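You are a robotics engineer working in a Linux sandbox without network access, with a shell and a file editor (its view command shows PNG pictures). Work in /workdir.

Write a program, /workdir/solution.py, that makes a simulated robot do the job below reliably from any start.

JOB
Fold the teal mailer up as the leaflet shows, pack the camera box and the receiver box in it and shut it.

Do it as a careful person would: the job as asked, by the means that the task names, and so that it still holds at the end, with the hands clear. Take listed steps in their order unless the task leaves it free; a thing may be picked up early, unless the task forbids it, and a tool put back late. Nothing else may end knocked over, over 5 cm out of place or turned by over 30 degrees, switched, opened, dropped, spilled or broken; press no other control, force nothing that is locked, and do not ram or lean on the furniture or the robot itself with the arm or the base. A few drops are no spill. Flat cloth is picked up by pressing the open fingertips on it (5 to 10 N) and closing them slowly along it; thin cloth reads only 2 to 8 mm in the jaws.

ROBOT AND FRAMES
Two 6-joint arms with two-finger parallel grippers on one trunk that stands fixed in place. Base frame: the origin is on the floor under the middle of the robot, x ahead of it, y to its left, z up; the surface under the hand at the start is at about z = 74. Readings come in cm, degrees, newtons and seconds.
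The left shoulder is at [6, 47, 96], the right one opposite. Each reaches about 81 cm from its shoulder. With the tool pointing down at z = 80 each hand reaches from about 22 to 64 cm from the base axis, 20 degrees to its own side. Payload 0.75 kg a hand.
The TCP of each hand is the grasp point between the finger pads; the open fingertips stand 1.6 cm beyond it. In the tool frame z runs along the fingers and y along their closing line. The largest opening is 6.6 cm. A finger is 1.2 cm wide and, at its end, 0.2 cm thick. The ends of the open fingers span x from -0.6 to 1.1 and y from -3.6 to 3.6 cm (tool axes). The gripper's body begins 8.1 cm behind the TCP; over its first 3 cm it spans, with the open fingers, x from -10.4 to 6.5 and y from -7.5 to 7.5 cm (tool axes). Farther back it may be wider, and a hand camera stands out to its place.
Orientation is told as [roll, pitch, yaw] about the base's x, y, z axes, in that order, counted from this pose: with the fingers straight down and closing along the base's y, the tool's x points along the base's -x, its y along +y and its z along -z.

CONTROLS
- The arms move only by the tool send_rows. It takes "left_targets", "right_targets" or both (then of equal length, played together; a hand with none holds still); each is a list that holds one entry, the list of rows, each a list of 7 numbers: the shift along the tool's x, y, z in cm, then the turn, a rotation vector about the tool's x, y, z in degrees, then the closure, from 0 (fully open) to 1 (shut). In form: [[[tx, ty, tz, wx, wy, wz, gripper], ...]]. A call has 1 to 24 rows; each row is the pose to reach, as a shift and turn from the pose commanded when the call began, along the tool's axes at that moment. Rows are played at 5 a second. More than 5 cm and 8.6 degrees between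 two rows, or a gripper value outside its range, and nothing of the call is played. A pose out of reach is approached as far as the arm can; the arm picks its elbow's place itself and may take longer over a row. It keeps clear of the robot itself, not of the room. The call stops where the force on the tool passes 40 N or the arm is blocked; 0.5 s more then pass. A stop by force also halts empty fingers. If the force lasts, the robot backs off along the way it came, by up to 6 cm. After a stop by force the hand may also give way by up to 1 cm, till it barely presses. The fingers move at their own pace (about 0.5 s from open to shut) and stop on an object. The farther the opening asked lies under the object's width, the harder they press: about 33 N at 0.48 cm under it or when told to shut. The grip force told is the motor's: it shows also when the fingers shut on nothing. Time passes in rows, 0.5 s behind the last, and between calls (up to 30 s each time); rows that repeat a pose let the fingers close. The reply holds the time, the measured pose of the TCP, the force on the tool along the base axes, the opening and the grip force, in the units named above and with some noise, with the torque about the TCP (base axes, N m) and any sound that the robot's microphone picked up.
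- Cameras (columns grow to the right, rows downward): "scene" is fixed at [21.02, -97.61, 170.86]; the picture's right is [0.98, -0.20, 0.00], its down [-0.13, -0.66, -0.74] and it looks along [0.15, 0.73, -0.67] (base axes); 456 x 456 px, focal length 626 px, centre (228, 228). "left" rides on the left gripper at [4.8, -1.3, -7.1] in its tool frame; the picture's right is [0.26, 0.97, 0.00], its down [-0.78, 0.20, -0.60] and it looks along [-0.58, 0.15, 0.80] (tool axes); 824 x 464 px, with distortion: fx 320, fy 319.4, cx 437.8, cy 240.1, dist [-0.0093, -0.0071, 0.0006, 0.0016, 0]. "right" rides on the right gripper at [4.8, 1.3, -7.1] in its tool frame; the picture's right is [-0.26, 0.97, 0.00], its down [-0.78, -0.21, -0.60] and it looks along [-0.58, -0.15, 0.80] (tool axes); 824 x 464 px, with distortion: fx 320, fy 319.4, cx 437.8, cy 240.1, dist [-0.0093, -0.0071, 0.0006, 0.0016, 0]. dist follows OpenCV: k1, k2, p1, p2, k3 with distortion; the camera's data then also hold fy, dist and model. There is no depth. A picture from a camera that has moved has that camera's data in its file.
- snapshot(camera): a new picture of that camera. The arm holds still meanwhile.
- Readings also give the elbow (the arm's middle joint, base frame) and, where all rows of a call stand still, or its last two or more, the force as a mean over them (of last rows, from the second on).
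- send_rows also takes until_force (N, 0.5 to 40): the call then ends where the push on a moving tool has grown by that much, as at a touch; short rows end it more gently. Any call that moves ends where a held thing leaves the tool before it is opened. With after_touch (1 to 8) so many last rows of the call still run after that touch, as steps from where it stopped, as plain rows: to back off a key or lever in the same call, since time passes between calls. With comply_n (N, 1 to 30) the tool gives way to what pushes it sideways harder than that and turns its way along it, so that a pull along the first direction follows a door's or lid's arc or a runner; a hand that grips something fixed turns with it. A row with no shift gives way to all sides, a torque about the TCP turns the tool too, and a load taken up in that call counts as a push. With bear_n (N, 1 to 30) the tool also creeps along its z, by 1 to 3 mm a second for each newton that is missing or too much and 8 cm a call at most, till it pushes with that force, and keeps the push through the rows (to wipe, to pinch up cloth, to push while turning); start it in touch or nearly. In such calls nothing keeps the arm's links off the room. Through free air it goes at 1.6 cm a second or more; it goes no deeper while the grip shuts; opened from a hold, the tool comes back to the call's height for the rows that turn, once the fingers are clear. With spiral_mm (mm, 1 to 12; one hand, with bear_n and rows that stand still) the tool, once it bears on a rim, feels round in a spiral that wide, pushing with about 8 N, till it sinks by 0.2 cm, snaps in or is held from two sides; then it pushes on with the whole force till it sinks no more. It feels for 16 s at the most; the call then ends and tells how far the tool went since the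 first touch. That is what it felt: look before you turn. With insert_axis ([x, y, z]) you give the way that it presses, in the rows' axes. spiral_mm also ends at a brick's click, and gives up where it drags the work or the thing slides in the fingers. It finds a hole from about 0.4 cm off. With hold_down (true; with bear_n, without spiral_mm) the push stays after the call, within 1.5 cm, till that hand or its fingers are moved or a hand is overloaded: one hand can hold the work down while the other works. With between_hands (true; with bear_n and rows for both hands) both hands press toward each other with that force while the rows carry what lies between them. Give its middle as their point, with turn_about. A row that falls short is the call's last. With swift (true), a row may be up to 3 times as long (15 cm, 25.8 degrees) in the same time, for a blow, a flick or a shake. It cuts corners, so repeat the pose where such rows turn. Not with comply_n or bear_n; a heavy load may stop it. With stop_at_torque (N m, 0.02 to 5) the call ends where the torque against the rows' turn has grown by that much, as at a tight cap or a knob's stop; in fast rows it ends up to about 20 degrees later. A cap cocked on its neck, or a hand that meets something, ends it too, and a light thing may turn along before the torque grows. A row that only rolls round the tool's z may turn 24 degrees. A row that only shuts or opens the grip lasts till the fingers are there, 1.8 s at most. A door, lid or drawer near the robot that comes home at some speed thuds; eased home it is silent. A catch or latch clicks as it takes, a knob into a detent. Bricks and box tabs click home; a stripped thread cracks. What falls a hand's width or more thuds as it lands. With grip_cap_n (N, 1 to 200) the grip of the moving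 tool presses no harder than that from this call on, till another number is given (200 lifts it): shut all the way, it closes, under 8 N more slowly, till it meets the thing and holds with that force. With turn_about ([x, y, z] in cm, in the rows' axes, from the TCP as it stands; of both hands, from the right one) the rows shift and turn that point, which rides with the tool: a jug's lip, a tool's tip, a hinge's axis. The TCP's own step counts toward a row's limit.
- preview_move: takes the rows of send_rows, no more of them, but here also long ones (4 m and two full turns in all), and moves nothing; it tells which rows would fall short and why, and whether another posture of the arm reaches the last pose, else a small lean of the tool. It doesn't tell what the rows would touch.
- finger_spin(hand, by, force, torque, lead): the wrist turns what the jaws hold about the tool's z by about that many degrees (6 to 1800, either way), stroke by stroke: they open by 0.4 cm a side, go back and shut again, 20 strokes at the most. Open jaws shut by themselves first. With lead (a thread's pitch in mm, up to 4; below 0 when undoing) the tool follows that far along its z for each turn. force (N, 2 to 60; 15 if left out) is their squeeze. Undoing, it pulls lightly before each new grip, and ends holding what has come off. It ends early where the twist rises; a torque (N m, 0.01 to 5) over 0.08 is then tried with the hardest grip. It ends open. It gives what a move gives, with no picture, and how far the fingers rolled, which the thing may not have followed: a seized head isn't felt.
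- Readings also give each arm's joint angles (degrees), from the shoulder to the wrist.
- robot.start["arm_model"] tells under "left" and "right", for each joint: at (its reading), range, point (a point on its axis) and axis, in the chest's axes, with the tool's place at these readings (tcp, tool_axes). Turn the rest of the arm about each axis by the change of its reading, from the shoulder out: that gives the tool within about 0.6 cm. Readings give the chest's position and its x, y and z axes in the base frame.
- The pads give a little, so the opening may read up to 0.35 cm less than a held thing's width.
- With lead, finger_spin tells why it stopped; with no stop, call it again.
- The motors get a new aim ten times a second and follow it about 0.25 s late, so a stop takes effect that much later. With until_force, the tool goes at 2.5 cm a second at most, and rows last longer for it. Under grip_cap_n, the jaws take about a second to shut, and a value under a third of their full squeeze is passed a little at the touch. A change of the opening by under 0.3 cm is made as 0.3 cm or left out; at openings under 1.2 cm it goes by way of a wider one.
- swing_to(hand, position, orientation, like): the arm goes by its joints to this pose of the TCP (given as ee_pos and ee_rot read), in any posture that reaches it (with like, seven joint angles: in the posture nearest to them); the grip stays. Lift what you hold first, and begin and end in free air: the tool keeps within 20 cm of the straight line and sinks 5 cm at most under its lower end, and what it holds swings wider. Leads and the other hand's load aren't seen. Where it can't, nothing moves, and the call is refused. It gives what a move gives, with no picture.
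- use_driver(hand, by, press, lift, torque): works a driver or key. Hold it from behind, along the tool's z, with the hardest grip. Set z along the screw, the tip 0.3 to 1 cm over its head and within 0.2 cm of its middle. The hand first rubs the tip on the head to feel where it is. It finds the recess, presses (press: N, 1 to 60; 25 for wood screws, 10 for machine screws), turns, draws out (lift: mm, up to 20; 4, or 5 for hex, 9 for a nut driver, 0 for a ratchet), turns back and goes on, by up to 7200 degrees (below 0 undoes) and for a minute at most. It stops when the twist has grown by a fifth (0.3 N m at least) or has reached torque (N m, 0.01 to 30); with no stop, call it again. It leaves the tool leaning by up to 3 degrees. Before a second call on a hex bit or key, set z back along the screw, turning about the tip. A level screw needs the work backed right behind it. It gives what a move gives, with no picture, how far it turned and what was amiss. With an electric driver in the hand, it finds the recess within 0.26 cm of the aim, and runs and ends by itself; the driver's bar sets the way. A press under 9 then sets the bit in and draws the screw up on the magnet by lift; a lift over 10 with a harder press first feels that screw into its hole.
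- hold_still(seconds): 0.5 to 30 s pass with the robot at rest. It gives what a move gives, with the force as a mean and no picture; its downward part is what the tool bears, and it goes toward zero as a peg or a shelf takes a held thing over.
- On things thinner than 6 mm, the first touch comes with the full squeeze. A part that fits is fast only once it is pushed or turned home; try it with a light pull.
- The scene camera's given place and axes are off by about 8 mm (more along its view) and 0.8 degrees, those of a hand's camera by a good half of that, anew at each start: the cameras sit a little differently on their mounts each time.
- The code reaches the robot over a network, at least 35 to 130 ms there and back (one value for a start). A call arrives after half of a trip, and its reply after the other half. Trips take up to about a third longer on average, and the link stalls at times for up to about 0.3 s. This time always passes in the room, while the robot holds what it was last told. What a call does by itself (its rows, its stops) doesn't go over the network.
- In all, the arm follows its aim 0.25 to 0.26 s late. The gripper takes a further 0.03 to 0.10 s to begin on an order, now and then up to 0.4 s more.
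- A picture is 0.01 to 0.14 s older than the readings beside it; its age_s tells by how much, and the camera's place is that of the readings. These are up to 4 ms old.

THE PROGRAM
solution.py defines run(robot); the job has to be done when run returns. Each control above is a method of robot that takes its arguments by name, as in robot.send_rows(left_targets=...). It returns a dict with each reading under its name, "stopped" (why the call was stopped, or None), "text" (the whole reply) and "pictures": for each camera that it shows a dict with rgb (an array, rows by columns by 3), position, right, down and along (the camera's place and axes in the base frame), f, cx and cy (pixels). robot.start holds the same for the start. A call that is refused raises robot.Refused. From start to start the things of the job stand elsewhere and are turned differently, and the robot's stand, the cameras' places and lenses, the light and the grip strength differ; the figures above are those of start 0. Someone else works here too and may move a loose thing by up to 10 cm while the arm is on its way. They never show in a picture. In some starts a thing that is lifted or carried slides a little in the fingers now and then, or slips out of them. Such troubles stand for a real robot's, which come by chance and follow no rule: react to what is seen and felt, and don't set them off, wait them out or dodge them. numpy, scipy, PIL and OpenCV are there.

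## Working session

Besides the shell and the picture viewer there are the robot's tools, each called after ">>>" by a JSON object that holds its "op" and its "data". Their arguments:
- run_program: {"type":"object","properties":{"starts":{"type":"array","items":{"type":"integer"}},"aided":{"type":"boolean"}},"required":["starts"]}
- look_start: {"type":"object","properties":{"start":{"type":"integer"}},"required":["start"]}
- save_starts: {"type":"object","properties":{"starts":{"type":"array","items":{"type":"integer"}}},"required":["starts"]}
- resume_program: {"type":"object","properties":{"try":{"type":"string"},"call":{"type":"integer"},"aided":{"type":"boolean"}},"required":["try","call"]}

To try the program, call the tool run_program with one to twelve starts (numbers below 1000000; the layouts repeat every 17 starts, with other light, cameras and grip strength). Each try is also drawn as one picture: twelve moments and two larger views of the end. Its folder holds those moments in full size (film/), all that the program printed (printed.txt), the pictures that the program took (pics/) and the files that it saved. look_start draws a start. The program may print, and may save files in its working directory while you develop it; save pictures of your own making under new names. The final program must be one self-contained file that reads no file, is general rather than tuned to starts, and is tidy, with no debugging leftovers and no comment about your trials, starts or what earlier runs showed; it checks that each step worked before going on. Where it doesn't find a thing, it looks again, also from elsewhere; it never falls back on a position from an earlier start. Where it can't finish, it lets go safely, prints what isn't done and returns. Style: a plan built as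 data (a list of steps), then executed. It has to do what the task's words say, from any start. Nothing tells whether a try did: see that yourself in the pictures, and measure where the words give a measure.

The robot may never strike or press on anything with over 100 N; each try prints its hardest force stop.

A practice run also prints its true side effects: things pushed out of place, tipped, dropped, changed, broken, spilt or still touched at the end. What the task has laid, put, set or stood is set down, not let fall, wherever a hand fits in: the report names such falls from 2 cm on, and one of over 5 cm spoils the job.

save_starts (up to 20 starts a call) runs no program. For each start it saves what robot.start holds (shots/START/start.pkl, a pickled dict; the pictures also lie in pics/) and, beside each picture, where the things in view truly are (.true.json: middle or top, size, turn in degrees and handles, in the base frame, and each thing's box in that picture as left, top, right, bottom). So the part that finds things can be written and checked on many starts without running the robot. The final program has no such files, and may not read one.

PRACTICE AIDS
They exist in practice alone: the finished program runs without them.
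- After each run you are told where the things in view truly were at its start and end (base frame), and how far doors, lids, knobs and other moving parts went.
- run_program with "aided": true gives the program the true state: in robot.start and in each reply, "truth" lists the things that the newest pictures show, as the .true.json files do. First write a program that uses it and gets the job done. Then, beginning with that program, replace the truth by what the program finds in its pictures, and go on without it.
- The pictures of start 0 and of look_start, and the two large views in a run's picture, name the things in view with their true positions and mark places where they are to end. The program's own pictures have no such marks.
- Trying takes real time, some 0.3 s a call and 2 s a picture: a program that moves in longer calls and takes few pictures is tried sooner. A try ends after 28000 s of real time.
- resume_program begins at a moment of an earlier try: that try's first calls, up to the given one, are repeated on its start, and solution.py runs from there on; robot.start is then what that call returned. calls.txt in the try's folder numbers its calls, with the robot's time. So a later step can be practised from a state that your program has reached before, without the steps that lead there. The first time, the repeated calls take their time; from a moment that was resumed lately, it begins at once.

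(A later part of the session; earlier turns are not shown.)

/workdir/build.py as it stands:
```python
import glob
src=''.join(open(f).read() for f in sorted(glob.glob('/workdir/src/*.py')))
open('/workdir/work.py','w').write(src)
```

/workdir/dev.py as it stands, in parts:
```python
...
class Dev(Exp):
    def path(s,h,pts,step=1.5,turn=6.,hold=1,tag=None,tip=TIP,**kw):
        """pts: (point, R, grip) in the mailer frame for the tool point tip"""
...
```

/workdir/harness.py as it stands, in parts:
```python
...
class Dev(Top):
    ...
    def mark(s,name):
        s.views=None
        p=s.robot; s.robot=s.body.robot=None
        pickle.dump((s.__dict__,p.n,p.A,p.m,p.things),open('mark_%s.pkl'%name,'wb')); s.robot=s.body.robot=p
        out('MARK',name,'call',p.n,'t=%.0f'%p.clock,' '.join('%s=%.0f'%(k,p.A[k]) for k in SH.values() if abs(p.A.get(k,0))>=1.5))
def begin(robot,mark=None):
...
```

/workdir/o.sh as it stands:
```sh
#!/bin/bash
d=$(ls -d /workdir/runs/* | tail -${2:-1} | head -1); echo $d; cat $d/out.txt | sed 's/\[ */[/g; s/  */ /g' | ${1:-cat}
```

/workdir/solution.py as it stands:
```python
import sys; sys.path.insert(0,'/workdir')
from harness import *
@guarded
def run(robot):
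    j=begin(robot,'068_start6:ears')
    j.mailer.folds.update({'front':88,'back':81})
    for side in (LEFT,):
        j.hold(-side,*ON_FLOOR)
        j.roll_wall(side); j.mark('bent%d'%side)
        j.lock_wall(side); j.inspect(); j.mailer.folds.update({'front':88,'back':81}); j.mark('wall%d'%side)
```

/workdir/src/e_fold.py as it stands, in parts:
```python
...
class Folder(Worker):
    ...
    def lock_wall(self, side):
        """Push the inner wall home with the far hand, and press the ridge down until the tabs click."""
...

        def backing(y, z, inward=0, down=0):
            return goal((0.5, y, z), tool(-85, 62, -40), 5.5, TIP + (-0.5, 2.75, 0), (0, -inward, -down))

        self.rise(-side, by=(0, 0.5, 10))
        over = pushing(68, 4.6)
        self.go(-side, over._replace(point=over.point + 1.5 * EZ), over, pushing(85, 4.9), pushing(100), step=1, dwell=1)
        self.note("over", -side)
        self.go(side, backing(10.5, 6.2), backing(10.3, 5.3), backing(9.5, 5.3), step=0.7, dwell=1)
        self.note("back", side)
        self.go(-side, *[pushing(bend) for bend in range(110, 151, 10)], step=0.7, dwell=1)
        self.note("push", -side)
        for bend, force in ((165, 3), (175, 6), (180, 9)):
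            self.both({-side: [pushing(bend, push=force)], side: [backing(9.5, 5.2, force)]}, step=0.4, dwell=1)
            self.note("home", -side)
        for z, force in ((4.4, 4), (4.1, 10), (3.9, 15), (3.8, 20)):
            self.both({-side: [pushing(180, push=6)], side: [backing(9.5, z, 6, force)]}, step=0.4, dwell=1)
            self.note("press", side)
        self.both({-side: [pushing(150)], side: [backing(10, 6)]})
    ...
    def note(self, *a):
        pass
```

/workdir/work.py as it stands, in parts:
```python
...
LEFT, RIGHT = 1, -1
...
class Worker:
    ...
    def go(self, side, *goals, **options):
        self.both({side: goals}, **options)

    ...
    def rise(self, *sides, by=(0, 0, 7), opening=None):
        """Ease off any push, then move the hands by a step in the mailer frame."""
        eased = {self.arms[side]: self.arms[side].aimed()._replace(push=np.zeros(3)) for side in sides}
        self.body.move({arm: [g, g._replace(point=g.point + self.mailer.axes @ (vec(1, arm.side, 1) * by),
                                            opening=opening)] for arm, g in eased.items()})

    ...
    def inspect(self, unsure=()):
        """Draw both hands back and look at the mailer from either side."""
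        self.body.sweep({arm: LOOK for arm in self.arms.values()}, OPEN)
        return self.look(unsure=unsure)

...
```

```bash
cd /workdir && cat src/a_base.py src/d_job.py
```

```text
"""Fold the teal mailer, pack the camera box and the receiver box in it and shut it.

Lengths are in cm, angles in degrees, forces in newtons.  The mailer frame has its origin on the
table under the middle of the mailer's floor, X toward the lid, Y to the left and Z up.
"""
from collections import namedtuple

import cv2
import numpy as np
from scipy import ndimage
from scipy.spatial.transform import Rotation

TABLE = 74.0
LEFT, RIGHT = 1, -1
EX, EY, EZ = np.eye(3)


class Trouble(Exception):
    """A move or a look did not go as planned."""


# ---------------------------------------------------------------------------------- geometry

def turn(vector):
    return Rotation.from_rotvec(vector, degrees=True).as_matrix()


def turn_vector(matrix):
    return Rotation.from_matrix(matrix).as_rotvec(degrees=True)


def axis_turn(axis, angle):
    c, s = np.cos(np.radians(angle)), np.sin(np.radians(angle))
    i, j = (axis + 1) % 3, (axis + 2) % 3
    matrix = np.eye(3)
    matrix[i, i], matrix[i, j], matrix[j, i], matrix[j, j] = c, -s, s, c
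    return matrix


def rx(angle):
    return axis_turn(0, angle)


def ry(angle):
    return axis_turn(1, angle)


def rz(angle):
    return axis_turn(2, angle)


def cos(angle):
    return np.cos(np.radians(angle))


def sin(angle):
    return np.sin(np.radians(angle))


def bearing(vector):
    return np.degrees(np.arctan2(vector[1], vector[0]))


def wrap(angle, period=360):
    return (angle + period / 2) % period - period / 2


def vec(*values):
    return np.array(values, float)


def between(table, key):
    """The values of a table of {key: values}, interpolated at this key."""
    return np.array([np.interp(key, list(table), column) for column in zip(*table.values())])


def robust_fit(residuals, x, mean, spread, scale, rounds=4):
    """Gauss-Newton with Cauchy weights and a Gaussian prior; returns the fit and its spread."""
    x, prior = np.array(x, float), np.diag(1 / np.asarray(spread, float) ** 2)
    for _ in range(rounds):
        r = residuals(x)
        jacobian = np.array([(residuals(x + d) - r) / 0.01 for d in 0.01 * np.eye(len(x))]).T
        weighted = jacobian / (scale ** 2 + r ** 2)[:, None]
        normal = weighted.T @ jacobian + prior
        x -= np.linalg.solve(normal, weighted.T @ r + prior @ (x - mean))
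    return x, np.sqrt(np.diag(np.linalg.inv(normal)))


# -------------------------------------------------------------------------------------- arms

FINGERS_DOWN = np.diag([-1.0, 1.0, -1.0])
FLANGE = np.array([[0.0, 0.0, 1.0], [0.0, 1.0, 0.0], [-1.0, 0.0, 0.0]])
UPPER_ARM, ELBOW_OFFSET, FOREARM, HAND = 30.594, 11.31, 30.0, 20.0
JOINT_RANGE = np.array([[-175, 175], [-104, 70], [2, 178], [-175, 175], [-105, 126], [-175, 175]])
JOINT_STIFFNESS = vec(66, 210, 210, 40, 150, 10)      # N m per radian
OPEN = 6.6
TIP = vec(0.22, 0, 1.57)                              # between the fingertips, in the tool frame

# A goal for a hand: the tool's point `tip` goes to `point`, with these axes and this opening,
# while the hand pushes with the force `push`.
Goal = namedtuple("Goal", "point axes opening tip push", defaults=(None, TIP, np.zeros(3)))


def tool(heading, lean=0, spin=0):
    """Tool axes with the fingers pointing `lean` off straight down, toward `heading`."""
    return rz(heading) @ ry(-lean) @ FINGERS_DOWN @ rz(spin)


class Arm:
    """Kinematics of one arm, with its calibration and a model of its soft, sticky joints."""

    def __init__(self, side, start):
        self.side, self.name = side, "left" if side == LEFT else "right"
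        self.shoulder = np.array(start["chest position"], float) + vec(6, 47 * side, 0)
        axes = Rotation.from_euler("xyz", start[self.name + "_ee_rot"], degrees=True).as_matrix() @ FINGERS_DOWN
        camera = start["pictures"][self.name]
        self.mount = (axes.T @ np.subtract(camera["position"], start[self.name + "_ee_pos"]),
                      axes.T @ np.array([camera["right"], camera["down"], camera["along"]], float).T)
        self.offsets, self.shift, self.tool_shift = np.zeros(6), np.zeros(3), np.zeros(3)
        self.camera_error = np.zeros(6)
        self.trim, self.slack = np.zeros(6), np.zeros(6)
        self.opening, self.push = OPEN, np.zeros(3)
        self.joints = self.rounding = self.width = self.grip = self.aim = self.command = None

    def chain(self, q):
        """Points on the six joint axes, their directions, and the pose of the tool."""
        waist = rz(-self.side * q[0])
        elbow = self.shoulder + waist @ ry(q[1] + ELBOW_OFFSET) @ EZ * UPPER_ARM
        forearm = waist @ ry(q[1] + q[2] - 90)
        wrist = elbow + forearm[:, 0] * FOREARM
        rolled = forearm @ rx(-self.side * q[3])
        axes = rolled @ ry(q[4]) @ rx(-self.side * q[5]) @ FLANGE
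        points = np.array([self.shoulder, self.shoulder, elbow, wrist, wrist, wrist])
        directions = np.array([-self.side * EZ, waist[:, 1], waist[:, 1], -self.side * forearm[:, 0],
                               rolled[:, 1], -self.side * axes[:, 2]])
        return points, directions, (wrist + HAND * axes[:, 2], axes)

    def read_pose(self, q):
        """The tool's pose as the robot reckons it from its joints."""
        return self.chain(q)[2]

    def true_pose(self, q):
        point, axes = self.read_pose(q + self.offsets)
        return point + self.shift + axes @ self.tool_shift, axes

    def true_mount(self):
        return self.mount[0] + self.camera_error[:3], turn(self.camera_error[3:]) @ self.mount[1]

    def camera_pose(self, q):
        (point, axes), (offset, facing) = self.true_pose(q), self.true_mount()
        return point + axes @ offset, axes @ facing

    def solve(self, point, axes):
        """The joint readings that truly put the tool at this pose."""
        return self.invert(point - self.shift - axes @ self.tool_shift, axes) - self.offsets

    def invert(self, point, axes):
        """The inverse of read_pose, for the posture with the elbow up and the wrist bent down."""
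        reach = point - HAND * axes[:, 2] - self.shoulder
        length = np.linalg.norm(reach)
        if length > UPPER_ARM + FOREARM - 0.6:
            raise Trouble("a pose is out of the %s arm's reach" % self.name)
        lift = np.arccos((UPPER_ARM ** 2 + length ** 2 - FOREARM ** 2) / (2 * UPPER_ARM * length))
        bend = np.arccos((UPPER_ARM ** 2 + FOREARM ** 2 - length ** 2) / (2 * UPPER_ARM * FOREARM))
        q1 = np.degrees(np.arccos(reach[2] / length) - lift) - ELBOW_OFFSET
        q2 = 180 - np.degrees(bend) + ELBOW_OFFSET
        wrist = (rz(bearing(reach)) @ ry(q1 + q2 - 90)).T @ axes @ FLANGE.T
        u, v, w = Rotation.from_matrix(wrist).as_euler("XYX", degrees=True)
        return vec(-self.side * bearing(reach), q1, q2, -self.side * u, v, -self.side * w)

    def command_for(self, q, push):
        """The pose to command so that the joints come to q against sag, friction and the push."""
        points, directions, (point, axes) = self.chain(q)
        lever = np.cross(point - 10 * axes[:, 2] - points, -EZ)
        weight = (lever * directions).sum(1)
        sag = vec(0, 0.025, 0.004, 0, 0, 0) * weight
        friction = vec(0.13, 0.08, 0.33, 0.17, 0.18, 0.05) + vec(0, 0.014, 0, 0, 0, 0) * abs(weight)
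        torque = (np.cross(point + TIP[2] * axes[:, 2] - points, push) * directions).sum(1) / 100
        self.slack = np.clip(self.slack + (q - self.aim) / 0.15, -1, 1)
        self.aim, self.push = q, push
        lead = np.degrees(torque / JOINT_STIFFNESS) + friction * self.slack - sag + self.trim
        return self.read_pose(q + lead)

    def at(self, tip=TIP):
        """Where a point of the tool truly is."""
        point, axes = self.true_pose(self.joints)
        return point + self.rounding + axes @ tip

    def aimed(self, tip=TIP):
        """The goal that the hand was last sent to."""
        point, axes = self.true_pose(self.aim)
        return Goal(point + axes @ tip, axes, self.opening, tip, self.push)


class Body:
    """Both arms: turns goals in the base frame into rows and plays them."""

    def __init__(self, robot):
        self.robot = robot
        self.arms = {side: Arm(side, robot.start) for side in (LEFT, RIGHT)}
        self.take(robot.start)
        self.restart()

    def take(self, reply):
        self.reply = reply
        for arm in self.arms.values():
            arm.joints = np.delete(np.array(reply[arm.name + "_joint angles"], float), 2)
            arm.rounding = reply[arm.name + "_ee_pos"] - arm.read_pose(arm.joints)[0]
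            arm.width, arm.grip = reply[arm.name + "_gripper_width"], reply[arm.name + "_finger_force"]

    def restart(self):
        """Go on from where the arms are, as the robot does after a stop."""
        for arm in self.arms.values():
            arm.aim, arm.push, arm.trim = arm.joints, np.zeros(3), np.zeros(6)
            arm.command = arm.read_pose(arm.joints)

    def anchor(self, arm):
        """Give the hand an absolute command, so that the commanded pose is known exactly."""
        arm.command = point, axes = arm.command_for(arm.aim, np.zeros(3))
        angles = Rotation.from_matrix(axes @ FINGERS_DOWN).as_euler("xyz", degrees=True)
        self.take(self.robot.swing_to(hand=arm.name, position=point.tolist(), orientation=angles.tolist(),
                                      like=np.insert(arm.aim, 2, 0).tolist()))

    def play(self, paths, **options):
        """Play equally long lists of (joints, opening, push), one for each moving arm."""
        for first in range(0, len(next(iter(paths.values()))), 24):
            targets = {}
            for arm, path in paths.items():
                origin, axes = arm.command
                rows = []
                for q, arm.opening, push in path[first:first + 24]:
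                    arm.command = arm.command_for(q, push)
                    rows.append([*(axes.T @ (arm.command[0] - origin)).tolist(),
                                 *turn_vector(axes.T @ arm.command[1]).tolist(),
                                 float(np.clip(1 - arm.opening / OPEN, 0, 1))])
                targets[arm.name + "_targets"] = [rows]
            self.take(self.robot.send_rows(**targets, **options))
            short = [key for key, value in self.reply.items() if "out of reach" in key and value]
            if self.reply["stopped"] or short:
                self.restart()
                raise Trouble("a move was cut short: %s" % (self.reply["stopped"] or short[0]))

    @staticmethod
    def trace(arm, goals, step, swing):
        """Rows that lead the tool through the goals in straight lines."""
        q, opening, push, path = arm.aim, arm.opening, arm.push, []
        for goal in goals:
            point, axes = arm.true_pose(q)
            point = point + axes @ goal.tip
            twist = turn_vector(axes.T @ goal.axes)
            width = opening if goal.opening is None else goal.opening
            count = 1 + int(max(np.linalg.norm(goal.point - point) / step, np.linalg.norm(twist) / swing,
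                                np.linalg.norm(goal.push - push) / 4) - 1e-3)
            for k in np.arange(1, count + 1) / count:
                turned = axes @ turn(k * twist)
                q = arm.solve(point + k * (goal.point - point) - turned @ goal.tip, turned)
                path.append((q, opening + k * (width - opening), push + k * (goal.push - push)))
            opening, push = width, goal.push
        return path

    def move(self, plans, step=2.0, swing=5.0, dwell=0, **options):
        """Lead each arm in `plans` through its list of goals."""
        paths = {arm: self.trace(arm, goals, step, swing) for arm, goals in plans.items()}
        count = max(map(len, paths.values())) + dwell
        self.play({arm: path + path[-1:] * (count - len(path)) for arm, path in paths.items()}, **options)

    def sweep(self, targets, opening=None):
        """Take each arm to its target joints along a straight line in joint space."""
        def rows_needed(arm, q):
            poses = [arm.read_pose(arm.aim + k * (q - arm.aim)) for k in np.linspace(0, 1, 9)]
            return max(max(np.linalg.norm(b[0] - a[0]) / 3.2, np.linalg.norm(turn_vector(a[1].T @ b[1])) / 6.5)
                       for a, b in zip(poses, poses[1:])) * 8

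        for arm in targets:
            arm.trim = np.zeros(6)
        count = 1 + int(max(rows_needed(arm, q) for arm, q in targets.items()))
        self.play({arm: [(arm.aim + k / count * (q - arm.aim), arm.opening if opening is None else opening,
                          np.zeros(3)) for k in range(1, count + 1)] for arm, q in targets.items()})

    def settle(self, *arms, within=0.12):
        """Trim away what is left between aim and reading; for hands in free air only."""
        for _ in range(3):
            off = [arm for arm in arms if np.linalg.norm(arm.at() - arm.aimed().point) > within]
            if not off:
                break
            for arm in off:
                lack = arm.aim - arm.joints
                way = np.where(np.abs(lack) > 0.08, np.sign(lack), arm.slack)
                arm.trim, arm.slack = np.clip(arm.trim + 0.9 * lack * (way == arm.slack), -1, 1), way
            self.play({arm: [(arm.aim, arm.opening, arm.push)] for arm in off})
        for arm in arms:
            arm.trim = np.zeros(6)


# ------------------------------------------------------------------------- moving and looking

REST = vec(25, -30, 122, 0, 88, 0)
LOOK = vec(48, -10, 105, 0, 68, 0)
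SURVEY = [vec(21, 26, 95, 21, 61, -116), vec(17, 16, 130, 80, 63, -43), vec(57, -10, 135, -50, 40, -12),
          vec(62, 44, 57, -11, 84, 33), vec(69, 27, 81, -15, 57, 113), vec(46, 5, 113, 2, 66, -29)]


def goal(point, axes, opening=None, tip=TIP, push=(0, 0, 0)):
    return Goal(np.array(point, float), axes, opening, np.array(tip, float), np.array(push, float))


def lowest_tip(axes, y=0.0):
    """The end of the fingertip at `y` on the closing line that touches the table first."""
    return TIP + vec(-0.5 * np.clip(axes[2, 0] / 0.05, -1, 1), y, 0)


class Worker:
    """Moves and looks.  Goals are written for the left hand in the mailer frame, and are
    mirrored for the right hand."""

    def __init__(self, robot):
        self.robot, self.body = robot, Body(robot)
        self.arms = self.body.arms
        self.mailer = self.scene_error = None

    def placed(self, side, local):
        mirror, axes = np.diag([1.0, side, 1.0]), self.mailer.axes
        return Goal(self.mailer.to_base(mirror @ local.point), axes @ mirror @ local.axes @ mirror,
                    local.opening, mirror @ local.tip, axes @ mirror @ local.push)

    def both(self, plans, **options):
        self.body.move({self.arms[side]: [self.placed(side, g) for g in goals] for side, goals in plans.items()},
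                       **options)

    def go(self, side, *goals, **options):
        self.both({side: goals}, **options)

    def tip_at(self, side, tip=TIP):
        mirror = vec(1, side, 1)
        return mirror * self.mailer.from_base(self.arms[side].at(mirror * tip))

    def approach(self, goals, above=6.0):
        """Bring each hand in `goals` through free air over its goal, and down to it exactly."""
        targets = {self.arms[side]: self.placed(side, local) for side, local in goals.items()}
        opening = next(iter(goals.values())).opening
        self.body.sweep({arm: arm.solve(g.point + above * EZ - g.axes @ g.tip, g.axes)
                         for arm, g in targets.items()}, opening)
        self.body.move({arm: [g] for arm, g in targets.items()}, dwell=1)
        self.body.settle(*targets)

    def rise(self, *sides, by=(0, 0, 7), opening=None):
        """Ease off any push, then move the hands by a step in the mailer frame."""
        eased = {self.arms[side]: self.arms[side].aimed()._replace(push=np.zeros(3)) for side in sides}
        self.body.move({arm: [g, g._replace(point=g.point + self.mailer.axes @ (vec(1, arm.side, 1) * by),
                                            opening=opening)] for arm, g in eased.items()})

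    def rest(self, *sides):
        self.body.sweep({self.arms[side]: REST for side in sides or self.arms})

    def hand_view(self, side):
        arm = self.arms[side]
        return View(self.robot.snapshot(camera=arm.name)["pictures"][arm.name], arm)

    def scene_view(self):
        view = View(self.robot.snapshot(camera="scene")["pictures"]["scene"])
        if self.scene_error is not None:
            view.origin, view.axes = view.moved(self.scene_error)
        return view

    def look(self, *sides, unsure=()):
        """Update the mailer's state from the hand cameras, as the hands stand."""
        self.robot.hold_still(seconds=0.5)
        self.views = [self.hand_view(side) for side in sides or self.arms]
        self.mailer, support = track(self.views, self.mailer, unsure)
        return support

    def inspect(self, unsure=()):
        """Draw both hands back and look at the mailer from either side."""
        self.body.sweep({arm: LOOK for arm in self.arms.values()}, OPEN)
        return self.look(unsure=unsure)

    def survey(self):
        """Find the flat blank, and use it as the target to calibrate arms and cameras."""
        for arm in self.arms.values():
            self.body.anchor(arm)
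        self.rest()
        self.mailer = Mailer(find_blank(self.scene_view())[0])
        shots = {}
        for side, arm in self.arms.items():
            shots[arm] = []
            for joints in SURVEY:
                self.body.sweep({arm: joints}, OPEN)
                self.robot.hold_still(seconds=0.5)
                view = self.hand_view(side)
                rough = Mailer(find_blank(view, self.mailer.place, 6, 10)[0])
                shots[arm].append((view, locate_camera(view, rough)[1]))
            self.rest(side)
        error = calibrate(shots, self.mailer)
        self.scene_error = locate_camera(self.scene_view(), self.mailer)[0]
        return error
```

>>> {"op": "resume_program", "data": {"try": "068_start6", "call": 236, "aided": true}}

```text
start 6: the program ran to its end; ended at 594 s after 34 calls; force stops 1, the hardest at 40 N; side effects: parcel left inner is still touched; picture: runs/077_start6/film.png
truly, at the start (base frame, cm): teal mailer middle [33.6, 1.6, 74.1], turned -104.0 degrees; camera box middle [30.4, 32.8, 75.0], turned 107.0 degrees; teal mailer inside top [34.0, 1.5, 74.3], turned -104.0 degrees; receiver box middle [32.2, -37.0, 74.9], turned 0.0 degrees; teal mailer right wall top middle [29.7, -13.9, 74.1], turned to 0.0 degrees (shut 90.0, open 0.0); teal mailer right outer wall middle [30.5, -10.5, 74.1], turned to -0.0 degrees (shut 90.0, open 0.0); teal mailer right inner wall middle [28.8, -17.2, 74.1], turned to 0.0 degrees (shut 90.0, open 0.0); teal mailer right back ear middle [39.2, -11.7, 74.1], turned to 0.0 degrees (shut 90.0, open 0.0); teal mailer right front ear middle [22.4, -7.4, 74.1], turned to -0.0 degrees (shut 90.0, open 0.0); teal mailer left outer wall middle [36.7,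 13.7, 74.1], turned to -0.0 degrees (shut 90.0, open 0.0); teal mailer left front ear middle [28.0, 14.9, 74.1], turned to -0.0 degrees (shut 90.0, open 0.0); teal mailer left wall top middle [37.5, 17.1, 74.1], turned to 0.0 degrees (shut 90.0, open 0.0); teal mailer right lid wing middle [48.0, -12.9, 74.1], turned to 0.0 degrees (shut 90.0, open 0.0); teal mailer back wall middle [42.1, -0.6, 74.1], turned to -0.0 degrees (shut 90.0, open 0.0); teal mailer left inner wall middle [38.4, 20.4, 74.1], turned to 0.0 degrees (shut 90.0, open 0.0); teal mailer front wall middle [25.1, 3.8, 74.1], turned to 0.0 degrees (shut 90.0, open 0.0)
truly, at the end (base frame, cm): teal mailer middle [40.7, 0.7, 78.1], turned -92.0 degrees; camera box middle [30.4, 32.8, 75.0], turned 107.0 degrees; teal mailer inside top [41.1, 0.8, 78.2], turned -92.0 degrees; receiver box middle [32.2, -37.0, 74.9], turned 0.0 degrees; teal mailer left front ear middle [37.7, 10.4, 77.1], turned to 87.7 degrees (shut 90.0, open 0.0); teal mailer left outer wall middle [41.0, 11.3, 76.5], turned to 74.5 degrees (shut 90.0, open 0.0); teal mailer left inner wall middle [41.0, 10.6, 80.3], turned to 108.5 degrees (shut 90.0, open 0.0); teal mailer left back ear middle [44.6, 10.3, 77.2], turned to 86.4 degrees (shut 90.0, open 0.0); teal mailer left wall top middle [41.1, 13.5, 79.2], turned to 7.6 degrees (shut 90.0, open 0.0); teal mailer front wall middle [35.0, 2.2, 80.9], turned to 87.4 degrees (shut 90.0, open 0.0); teal mailer back wall middle [46.8, 1.9, 80.9], turned to 82.7 degrees (shut 90.0, open 0.0); teal mailer left lid wing middle [48.3, 15.0, 84.3], turned to 0.0 degrees (shut 90.0, open 0.0); teal mailer lid middle [48.0, 5.5, 88.7], turned to 0.0 degrees (shut 90.0, open 0.0);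 teal mailer right front ear middle [37.2, -6.3, 84.8], turned to 82.2 degrees (shut 90.0, open 0.0); teal mailer right back ear middle [44.1, -6.4, 85.0], turned to 83.6 degrees (shut 90.0, open 0.0); teal mailer tuck flap middle [49.2, 8.9, 96.1], turned to -0.0 degrees (shut 90.0, open 0.0)
truly, parts that move: teal mailer right wall top turns from 90 (shut) to 0 (open) degrees: 0 at the start, -0.1 to 0 on the way, -0.1 at the end; teal mailer right outer wall turns from 90 (shut) to 0 (open) degrees: -0 at the start, -0 to 0.2 on the way, -0 at the end; teal mailer right inner wall turns from 90 (shut) to 0 (open) degrees: 0 at the start, 0 to 0.3 on the way, 0.3 at the end; teal mailer right back ear turns from 90 (shut) to 0 (open) degrees: 0 at the start, 0 to 83.8 on the way, 83.6 at the end; teal mailer right front ear turns from 90 (shut) to 0 (open) degrees: -0 at the start, -0 to 82.3 on the way, 82.2 at the end; teal mailer left outer wall turns from 90 (shut) to 0 (open) degrees: -0 at the start, -0.1 to 90.4 on the way, 74.5 at the end; teal mailer left front ear turns from 90 (shut) to 0 (open) degrees: -0 at the start, -0 to 90 on the way, 87.7 at the end; teal mailer left wall top turns from 90 (shut) to 0 (open) degrees: 0 at the start, -0.1 to 13.7 on the way, 7.6 at the end
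```

```bash
cd /workdir && ./o.sh
```

```text
/workdir/runs/077_start6
248 at l tip[-1.7 22.5 0.2] e[-0.3 0.1 0.1] F[-3 13 3] w6.61/0 Lo=0 B=80 Li=0 M=(37.7,0.2,74.1,1.0,0)
249 arc l tip[-1.7 19.7 5.6] e[-0.2 0.7 -0.4] F[-2 8 4] w6.61/0 Lt=11 Li=46
250 raise l tip[-1.4 8.1 10.3] e[0.1 0.4 -0. ] F[-5 7 1] w6.61/1 Lo=51 Li=62
256 off Lo=21 Lt=1 Li=32
257 bend l tip[-3.8 18.2 5. ] e[-0. 0.2 -0.3] F[-2 3 3] w0.00/22 Lo=24 Lt=2 Li=34
258 bend l tip[-3.7 14.2 7.2] e[0.1 0.2 -0.2] F[0 1 -4] w0.00/22 Lo=48 Lt=3 Li=38
259 bend l tip[-3.7 10.6 8.6] e[0.1 0.3 -0.1] F[-3 4 3] w0.00/22 Lo=72 LFe=87 Lt=4 Li=40
260 bend l tip[-3.6 8. 8.8] e[0.2 0.2 -0. ] F[-2 3 3] w0.00/22 Lo=90 LFe=90 Li=39 LBe=90
261 bend l tip[-3.5 6.2 8.4] e[0.3 0.2 0.1] F[-3 4 6] w0.00/22 Lt=13 Li=63 F=87
MARK bent1 call 261 t=575 Lo=90 Lt=13 Li=63 LFe=90 RFe=82 LBe=90 RBe=84 F=87 B=80
263 over r tip[-0.9 -4.2 6.9] e[-0.1 -0.2 0.5] F[-3 3 3] w0.00/22 Li=81 M=(37.7,0.1,74.1,1.0,0)
264 back l tip[-2.4 7.3 8.8] e[-0.5 -1.3 2.3] F[-12 8 28] w5.11/0 Lo=73 LFe=88 Lt=14 Li=100 LBe=85 M=(39.9,-0.5,74.3,-1.0,1)
265 push r tip[0.5 -5. 2.7] e[1.3 1.3 0. ] F[-8 18 9] w0.00/22 Lt=10 Li=104 M=(40.7,-0.2,75.0,0.0,5)
266 home r tip[0.9 -6.2 2.3] e[1.7 1.1 0.3] F[-7 19 8] w0.00/22 Lo=74 B=81 Li=105 LBe=86 M=(40.7,0.1,76.3,-1.0,14)
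267 home r tip[1. -7.2 2.3] e[1.8 0.9 0.6] F[-4 20 8] w0.00/22 Lt=9 Li=106 M=(40.8,0.4,77.5,-1.0,21)
268 home r tip[1. -8. 2.4] e[1.8 0.5 0.8] F[-4 19 6] w0.00/22 Lt=8 B=82 Li=107 M=(40.7,0.8,78.3,-1.0,27)
269 press l tip[-0.5 7.8 8.7] e[1.4 -0.8 3.1] F[-7 15 34] w5.21/0 Li=108 M=(40.7,0.8,78.2,-1.0,26)
 NOTE 270 stopped in row 3 (left hand) : the force on the tool passed its limit at 40 N (the readings are from after the stop); the commanded
 STOP 270 stopped in row 3 (left hand): the force on the tool passed its limit at 40 N (the readings are from after the stop); the commanded pose is now the measured one
EXC Trouble('a move was cut short: stopped in row 3 (left hand): the force on the tool passed its limit at 40 N (the readings are from after the stop); the commanded pose is now the measured one') [('run', 10), ('lock_wall', 937), ('both', 662), ('move', 265), ('play', 241)]
```

View /workdir/runs/077_start6/film.png

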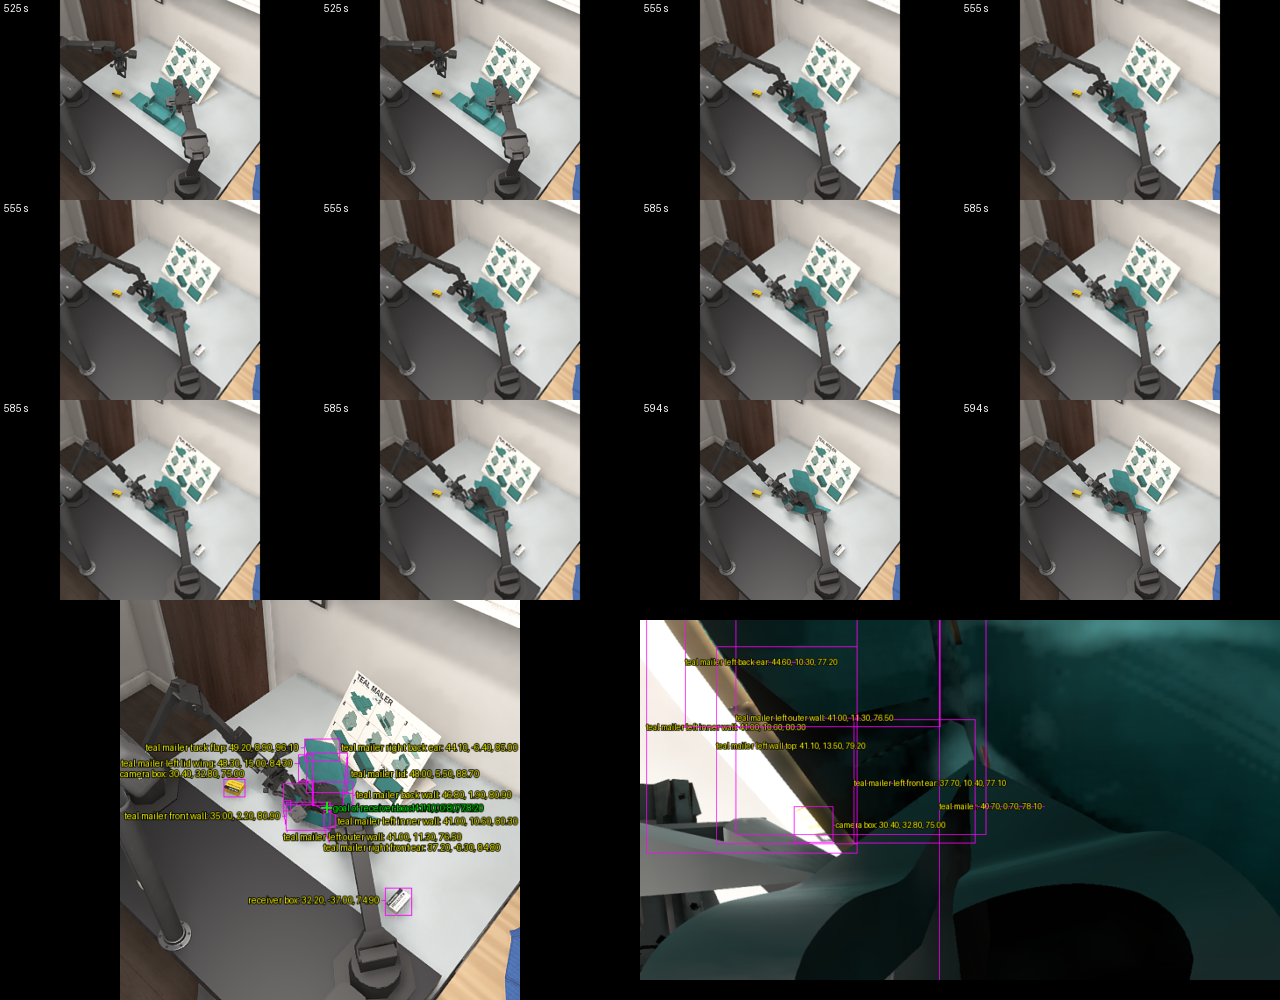

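```bash
cd /workdir && ls runs/077_start6 runs/077_start6/film runs/077_start6/pics | head -60; tail -15 runs/077_start6/calls.txt | cut -c1-200; cat sim.py
```

```text
runs/077_start6:
calls.txt
film
film.png
log.pkl
mark_bent1.pkl
out.txt
pics
printed.txt
solution.py

runs/077_start6/film:
00_525s.png
01_525s.png
02_555s.png
03_555s.png
04_555s.png
05_555s.png
06_585s.png
07_585s.png
08_585s.png
09_585s.png
10_594s.png
11_594s.png

runs/077_start6/pics:
283_right.json
283_right.png
256 566.7 s send_rows
257 568.7 s send_rows
258 570.6 s send_rows
259 572.4 s send_rows
260 573.9 s send_rows
261 575.3 s send_rows
262 577.7 s send_rows
263 581.8 s send_rows
264 584.8 s send_rows
265 587.5 s send_rows
266 589.1 s send_rows
267 590.5 s send_rows
268 591.6 s send_rows
269 592.8 s send_rows
270 593.9 s send_rows
"""offline check: python3 sim.py [x y a]  (runs solution.py with ideal arms; prints tight spots)"""
import sys,os,inspect
from harness import *
def seg(a,b): a,b=vec(*a),vec(*b); return list(np.linspace(a,b,2+int(np.linalg.norm(b-a)/.8)))
def handpts(w):
    P=[];N=[]
    def add(n,p): P.extend(p); N.extend([n]*len(p))
    for sy in (-1,1):
        for x0,x1 in ((-.28,-2.2),(.72,2.6)):
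            for y0,y1 in ((w/2,w/2),(w/2+.2,w/2+3)):
                l=seg((x0,sy*y0,1.57),(x1,sy*y1,-6)); add('tip',l[:5]); add('finger',l[5:])
    for x in (-2,2):
        for z in (-6.7,-8.5): add('rail',seg((x,-7.5,z),(x,7.5,z)))
    for y in (-2.3,2.3):
        for z in (-9.5,-14): add('mount',seg((-3,y,z),(-10.4,y,z)))
        add('cam',seg((6.5,y,-7.2),(6.5,y,-10.5))+seg((3,y,-7.2),(6.5,y,-7.2)))
    for a in range(0,360,45): add('wrist',seg((4*cos(a),4*sin(a),-9),(4*cos(a),4*sin(a),-23)))
    return np.array(P),np.array(N)
def paneldist(m,P):
    F=m.frames(); o={}
    for n,pa in PANELS.items():
        L=(P-F[n][1])@F[n][0]; V=np.array(pa.outline); E=np.roll(V,-1,0)-V; D=L[:,None,:2]-V
        t=np.clip((D*E).sum(2)/(E*E).sum(1),0,1); d=np.linalg.norm(D-t[...,None]*E,axis=2).min(1)
        c=((V[:,1]>L[:,1:2])!=((V+E)[:,1]>L[:,1:2]))&(D[...,0]<E[:,0]*D[...,1]/np.where(E[:,1]==0,1e-9,E[:,1]))
        o[n]=np.hypot(np.where(c.sum(1)%2,0,d),L[:,2]-.15)-.15
    return o
class Fake:
    fake=1
    class Refused(Exception): pass
    def __init__(s,place): s.start=pickle.load(open('/workdir/shots/6/start.pkl','rb')); s.place=place; s.calls=s.rows=0; s.W={}
    def hold_still(s,**k): return {}
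    snapshot=hold_still
    def attach(s,j):
        s.j=j; b=j.body; s.start.pop('truth',0); j.robot.m=None
        if j.mailer is None or len(sys.argv)>3: j.mailer=Mailer(s.place)
        def survey():
            j.rest()
            for side,a in j.arms.items():
                for q in SURVEY: b.sweep({a:q},OPEN)
                j.rest(side)
        j.survey=survey; b.anchor=lambda a:None; b.settle=lambda *a,**k:None; b.play=s.play
        j.truth=j.note=j.mark=j.photo=lambda *a,**k:None; j.fake=True
        def look(*sides,unsure=()):
            for n in unsure: j.mailer.folds[n]=float(np.median(unsure[n]))
            return 999
        j.look=look
        SN={}; g0=work.goal; both=j.both; s.shown=None; s.morph=None
        def goal(*a,**k):
            g=g0(*a,**k); SN[id(g.point)]=(g,dict(j.mailer.folds)); return g
        work.goal=goal; import solution; solution.goal=goal
        def both2(plans,**k):
            n=max(map(len,plans.values())); end=dict(j.mailer.folds)
            for i in range(n):
                G={sd:[gs[min(i,len(gs)-1)]] for sd,gs in plans.items()}; g=next(iter(G.values()))[0]
                s.morph=(s.shown or end,SN.get(id(g.point),(0,end))[1]); both(G,**k); s.calls-=i>0
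            s.morph=None; j.mailer.folds.update(end)
        j.both=both2
    def play(s,paths,**kw):
        j=s.j; W={}; s.calls+=1
        def warn(k,v,sg=1):
            if k not in W or sg*v<sg*W[k]: W[k]=v
            if os.environ.get('V') and os.environ['V'] in k: print(k,round(float(v),1),{SHORT[n]:round(x) for n,x in j.mailer.folds.items() if x},[(np.round(a.aim).astype(int).tolist(),j.tip_at(a.side).round(1).tolist()) for a in paths])
        for i in range(len(next(iter(paths.values())))):
            s.rows+=1
            if s.morph:
                u=(i+1)/len(next(iter(paths.values()))); j.mailer.folds.update({k:v+(s.morph[1][k]-v)*u for k,v in s.morph[0].items()})
            s.shown=dict(j.mailer.folds)
            for a,path in paths.items():
                q,a.opening,push=path[i]; h=a.name[0]; old=a.command
                if np.abs(q-a.aim).max()>20: warn(h+' jump',np.abs(q-a.aim).max(),-1)
                a.command=a.command_for(q,push); a.joints=q; a.rounding=0; a.width=a.opening; a.grip=8
                if np.linalg.norm(a.command[0]-old[0])>4.9 or np.linalg.norm(turn_vector(old[1].T@a.command[1]))>8.5: warn(h+' ROW',0)
                if abs(q[4])<13: warn(h+' q4',abs(q[4]))
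                m=np.minimum(q-JOINT_RANGE[:,0],JOINT_RANGE[:,1]-q)
                if m.min()<6: warn(h+' lim%d'%m.argmin(),m.min())
                p,R=a.true_pose(q); d=np.linalg.norm(p-20*R[:,2]-a.shoulder)
                if d>57.8: warn(h+' far',d,-1)
                P,N=handpts(a.opening); P=P@R.T+p; body=(N!='tip')&(N!='finger')
                if P[body,2].min()<75.5: warn(h+' table',P[body,2].min()-74)
                dp=np.maximum(P[:,0]-17.5,P[:,2]-83.3).min()
                if dp<1.5: warn(h+' plate',dp)
                if P[:,0].max()>58: warn(h+' leaflet',P[:,0].max(),-1)
                pts=a.chain(q)[0]; P=np.r_[P,[x+4*o for x in seg(pts[2],pts[3])[::3] for o in (EX,-EX,EY,-EY,-EZ)]]; N=np.r_[N,['forearm']*(len(P)-len(N))]
                for n,dd in paneldist(j.mailer,P).items():
                    dd=np.where(N=='tip',9,dd); k=dd.argmin()
                    if dd[k]<(.5 if N[k]=='finger' else 1.2): warn('%s %s-%s'%(h,N[k],SHORT.get(n,n)),dd[k])
            C=[]
            for a in j.arms.values():
                p,R=a.true_pose(a.aim); P,N=handpts(a.opening); C.append(P@R.T+p); C.append(N)
            D=np.linalg.norm(C[0][:,None]-C[2],axis=2); fing=np.isin(C[1],('tip','finger'))[:,None]&np.isin(C[3],('tip','finger'))
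            for DD,lim in ((np.where(fing,9,D),2.5),(np.where(fing,D,9),1)):
                i0,i1=np.unravel_index(DD.argmin(),D.shape)
                if DD.min()<lim: warn('hands %s/%s'%(C[1][i0],C[3][i1]),DD.min())
        if W:
            w=' '.join([f'{f.function}:{f.lineno}' for f in inspect.stack()[2:8] if ('work.py' in f.filename or 'solution' in f.filename) and f.function not in ('go','both','move','approach','sweep')][:3])
            D=s.W.setdefault(w,{})
            for k,v in W.items(): D[k]=round(float(v if k not in D else (max if k.split()[-1] in ('jump','far','leaflet') else min)(v,D[k])),1)
if __name__=='__main__':
    os.makedirs('/tmp/fk',exist_ok=True); os.chdir('/tmp/fk')
    for f in os.listdir('.'): os.remove(f)
    import solution
    F=Fake([float(x) for x in sys.argv[1:4]] or [33.6,1.6,-14]); solution.run(F); [print(k,str(v).replace("'",'')) for k,v in F.W.items()]; print('calls',F.calls,'rows',F.rows)
```

```bash
cd /workdir && python3 - <<'E'
import re
s=open('src/e_fold.py').read()
s=s.replace("""        self.go(side, backing(10.5, 6.2), backing(10.3, 5.3), backing(9.5, 5.3), step=0.7, dwell=1)
        self.note("back", side)
""","""        self.rise(side, by=(0, 7, 2))
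        self.note("left", side)
        self.go(side, backing(15, 8), backing(13, 5.0), backing(9.5, 5.3), step=0.7, dwell=1)
        self.note("back", side)
""")
open('src/e_fold.py','w').write(s)
E
python3 build.py; cat > solution.py <<'E'
import sys; sys.path.insert(0,'/workdir')
from harness import *
@guarded
def run(robot):
    j=begin(robot,'077_start6:bent1')
    side=LEFT
    j.lock_wall(side); j.inspect(); j.mailer.folds.update({'front':88,'back':81}); j.mark('wall%d'%side)
E
python3 sim.py
```

```text
lock_wall:933 run:7 {hands finger/rail: 2.2}
lock_wall:936 run:7 {hands finger/rail: 1.2, hands tip/finger: 0.7}
lock_wall:939 run:7 {hands finger/rail: 1.5, hands tip/finger: 0.7}
lock_wall:941 run:7 {hands finger/rail: 2.1}
rise:684 lock_wall:943 run:7 {hands finger/rail: 2.1}
calls 16 rows 131
```

>>> {"op": "resume_program", "data": {"try": "077_start6", "call": 261, "aided": true}}

```text
start 6: the program ran to its end; ended at 610 s after 19 calls; force stops 0; side effects: none; picture: runs/078_start6/film.png
truly, at the start (base frame, cm): teal mailer middle [33.6, 1.6, 74.1], turned -104.0 degrees; camera box middle [30.4, 32.8, 75.0], turned 107.0 degrees; teal mailer inside top [34.0, 1.5, 74.3], turned -104.0 degrees; receiver box middle [32.2, -37.0, 74.9], turned 0.0 degrees; teal mailer right wall top middle [29.7, -13.9, 74.1], turned to 0.0 degrees (shut 90.0, open 0.0); teal mailer right outer wall middle [30.5, -10.5, 74.1], turned to -0.0 degrees (shut 90.0, open 0.0); teal mailer right inner wall middle [28.8, -17.2, 74.1], turned to 0.0 degrees (shut 90.0, open 0.0); teal mailer right back ear middle [39.2, -11.7, 74.1], turned to 0.0 degrees (shut 90.0, open 0.0); teal mailer right front ear middle [22.4, -7.4, 74.1], turned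 to -0.0 degrees (shut 90.0, open 0.0); teal mailer left outer wall middle [36.7, 13.7, 74.1], turned to -0.0 degrees (shut 90.0, open 0.0); teal mailer left front ear middle [28.0, 14.9, 74.1], turned to -0.0 degrees (shut 90.0, open 0.0); teal mailer left wall top middle [37.5, 17.1, 74.1], turned to 0.0 degrees (shut 90.0, open 0.0); teal mailer right lid wing middle [48.0, -12.9, 74.1], turned to 0.0 degrees (shut 90.0, open 0.0); teal mailer back wall middle [42.1, -0.6, 74.1], turned to -0.0 degrees (shut 90.0, open 0.0); teal mailer left inner wall middle [38.4, 20.4, 74.1], turned to 0.0 degrees (shut 90.0, open 0.0); teal mailer front wall middle [25.1, 3.8, 74.1], turned to 0.0 degrees (shut 90.0, open 0.0)
truly, at the end (base frame, cm): teal mailer middle [36.2, -1.8, 74.1], turned -92.0 degrees; camera box middle [30.4, 32.8, 75.0], turned 107.0 degrees; teal mailer inside top [36.6, -1.8, 74.3], turned -92.0 degrees; receiver box middle [32.2, -37.0, 74.9], turned 0.0 degrees; teal mailer right lid wing middle [43.6, -12.5, 85.8], turned to 0.1 degrees (shut 90.0, open 0.0); teal mailer tuck flap middle [45.4, -2.1, 93.9], turned to -0.0 degrees (shut 90.0, open 0.0); teal mailer left lid wing middle [44.3, 8.5, 85.8], turned to 0.0 degrees (shut 90.0, open 0.0); teal mailer left inner wall middle [36.6, 8.7, 81.0], turned to 73.3 degrees (shut 90.0, open 0.0); teal mailer left wall top middle [36.7, 11.5, 79.5], turned to 32.3 degrees (shut 90.0, open 0.0); teal mailer right front ear middle [32.6, -11.0, 77.3], turned to 82.0 degrees (shut 90.0, open 0.0); teal mailer lid middle [43.9, -2.0, 85.8], turned to -0.8 degrees (shut 90.0, open 0.0); teal mailer right back ear middle [39.6, -11.1, 77.5], turned to 83.5 degrees (shut 90.0, open 0.0); teal mailer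 left front ear middle [33.2, 7.6, 77.3], turned to 84.9 degrees (shut 90.0, open 0.0); teal mailer right inner wall middle [35.6, -21.2, 74.2], turned to 0.3 degrees (shut 90.0, open 0.0); teal mailer right wall top middle [35.7, -17.7, 74.2], turned to -0.1 degrees (shut 90.0, open 0.0); teal mailer left outer wall middle [36.6, 9.5, 76.6], turned to 51.9 degrees (shut 90.0, open 0.0)
truly, parts that move: teal mailer right wall top turns from 90 (shut) to 0 (open) degrees: 0 at the start, -0.1 to 0 on the way, -0.1 at the end; teal mailer right outer wall turns from 90 (shut) to 0 (open) degrees: -0 at the start, -0 to 0.2 on the way, 0 at the end; teal mailer right inner wall turns from 90 (shut) to 0 (open) degrees: 0 at the start, 0 to 0.3 on the way, 0.3 at the end; teal mailer right back ear turns from 90 (shut) to 0 (open) degrees: 0 at the start, 0 to 83.8 on the way, 83.5 at the end; teal mailer right front ear turns from 90 (shut) to 0 (open) degrees: -0 at the start, -0 to 82.3 on the way, 82 at the end; teal mailer left outer wall turns from 90 (shut) to 0 (open) degrees: -0 at the start, -0.1 to 90.5 on the way, 51.9 at the end; teal mailer left front ear turns from 90 (shut) to 0 (open) degrees: -0 at the start, -0 to 90.8 on the way, 84.9 at the end; teal mailer left wall top turns from 90 (shut) to 0 (open) degrees: 0 at the start, -0.1 to 61.1 on the way, 32.3 at the end
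```

```bash
cd /workdir && ./o.sh
```

```text
/workdir/runs/078_start6
263 over r tip[-0.9 -4.1 6.7] e[-0.1 -0.2 0.3] F[2 -2 2] w0.00/22 Li=82 M=(37.7,0.1,74.1,1.0,0)
264 left l tip[-4. 13.1 10. ] e[-0.2 0.1 -0.3] F[4 -3 -5] w0.00/22 Li=83
265 back l tip[-2. 8.8 6.3] e[-0.2 0.2 -0.2] F[-4 3 4] w5.53/0 Li=84
266 push r tip[-0.6 -6.1 2.7] e[0.2 0.2 0. ] F[-5 8 4] w0.00/22 Lt=11 Li=133 M=(37.8,0.6,74.1,0.0,0)
267 home r tip[-0.4 -6.9 2.2] e[0.4 0.4 0.2] F[-4 10 3] w0.00/22 Lt=23 Li=130 M=(38.0,0.8,74.1,-1.0,0)
268 home r tip[-0.5 -7.9 2. ] e[0.3 0.2 0.3] F[-4 13 5] w0.00/22 LFe=91 Lt=40 B=81 Li=126 M=(37.8,0.8,74.2,0.0,0)
269 home r tip[-0.8 -8.6 2.1] e[0. -0.1 0.5] F[-3 15 4] w0.00/22 LFe=90 Lt=53 Li=123 M=(37.6,0.7,74.4,0.0,1)
270 press l tip[-2.1 8.7 5.3] e[-0.2 0.1 -0.4] F[-2 7 4] w5.56/1 Lt=57 Li=121 F=88 M=(37.4,0.6,74.2,0.0,0)
271 press l tip[-2.1 8.6 5. ] e[-0.3 -0. -0.3] F[-2 7 14] w5.71/4 Lt=58 M=(37.3,0.6,74.2,-1.0,0)
272 press l tip[-2.1 8.5 4.9] e[-0.3 -0.1 -0.3] F[1 4 17] w5.77/7 Lt=60 Li=120 M=(37.1,0.5,74.2,-2.0,0)
273 press l tip[-2.1 8.5 4.8] e[-0.3 -0.1 -0.2] F[2 3 22] w5.81/8 Lt=61 B=82 Li=118 M=(37.1,0.5,74.3,-2.0,1)
274 off Lo=88 LFe=89 Lt=48 B=81 Li=100 LBe=89 Lid=-1 M=(36.3,0.9,74.1,-4.0,0)
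276 clear Lo=52 LFe=85 Lt=32 B=80 Li=73 LBe=86 M=(36.2,-1.8,74.1,-2.0,0)
280 look [35.6 -1.9 -2. ] d [-0.6 -0.1 -0. ] n 352 F=85/88 B=80/80 LFe=88/85 LBe=87/86 Lo=85/52 Lt=19/32 Li=130/73 RFe=86/82 RBe=89/84 0.3s
MARK wall1 call 280 t=0 Lo=52 Lt=32 Li=73 LFe=85 RFe=82 LBe=86 RBe=84 F=88 B=80
```

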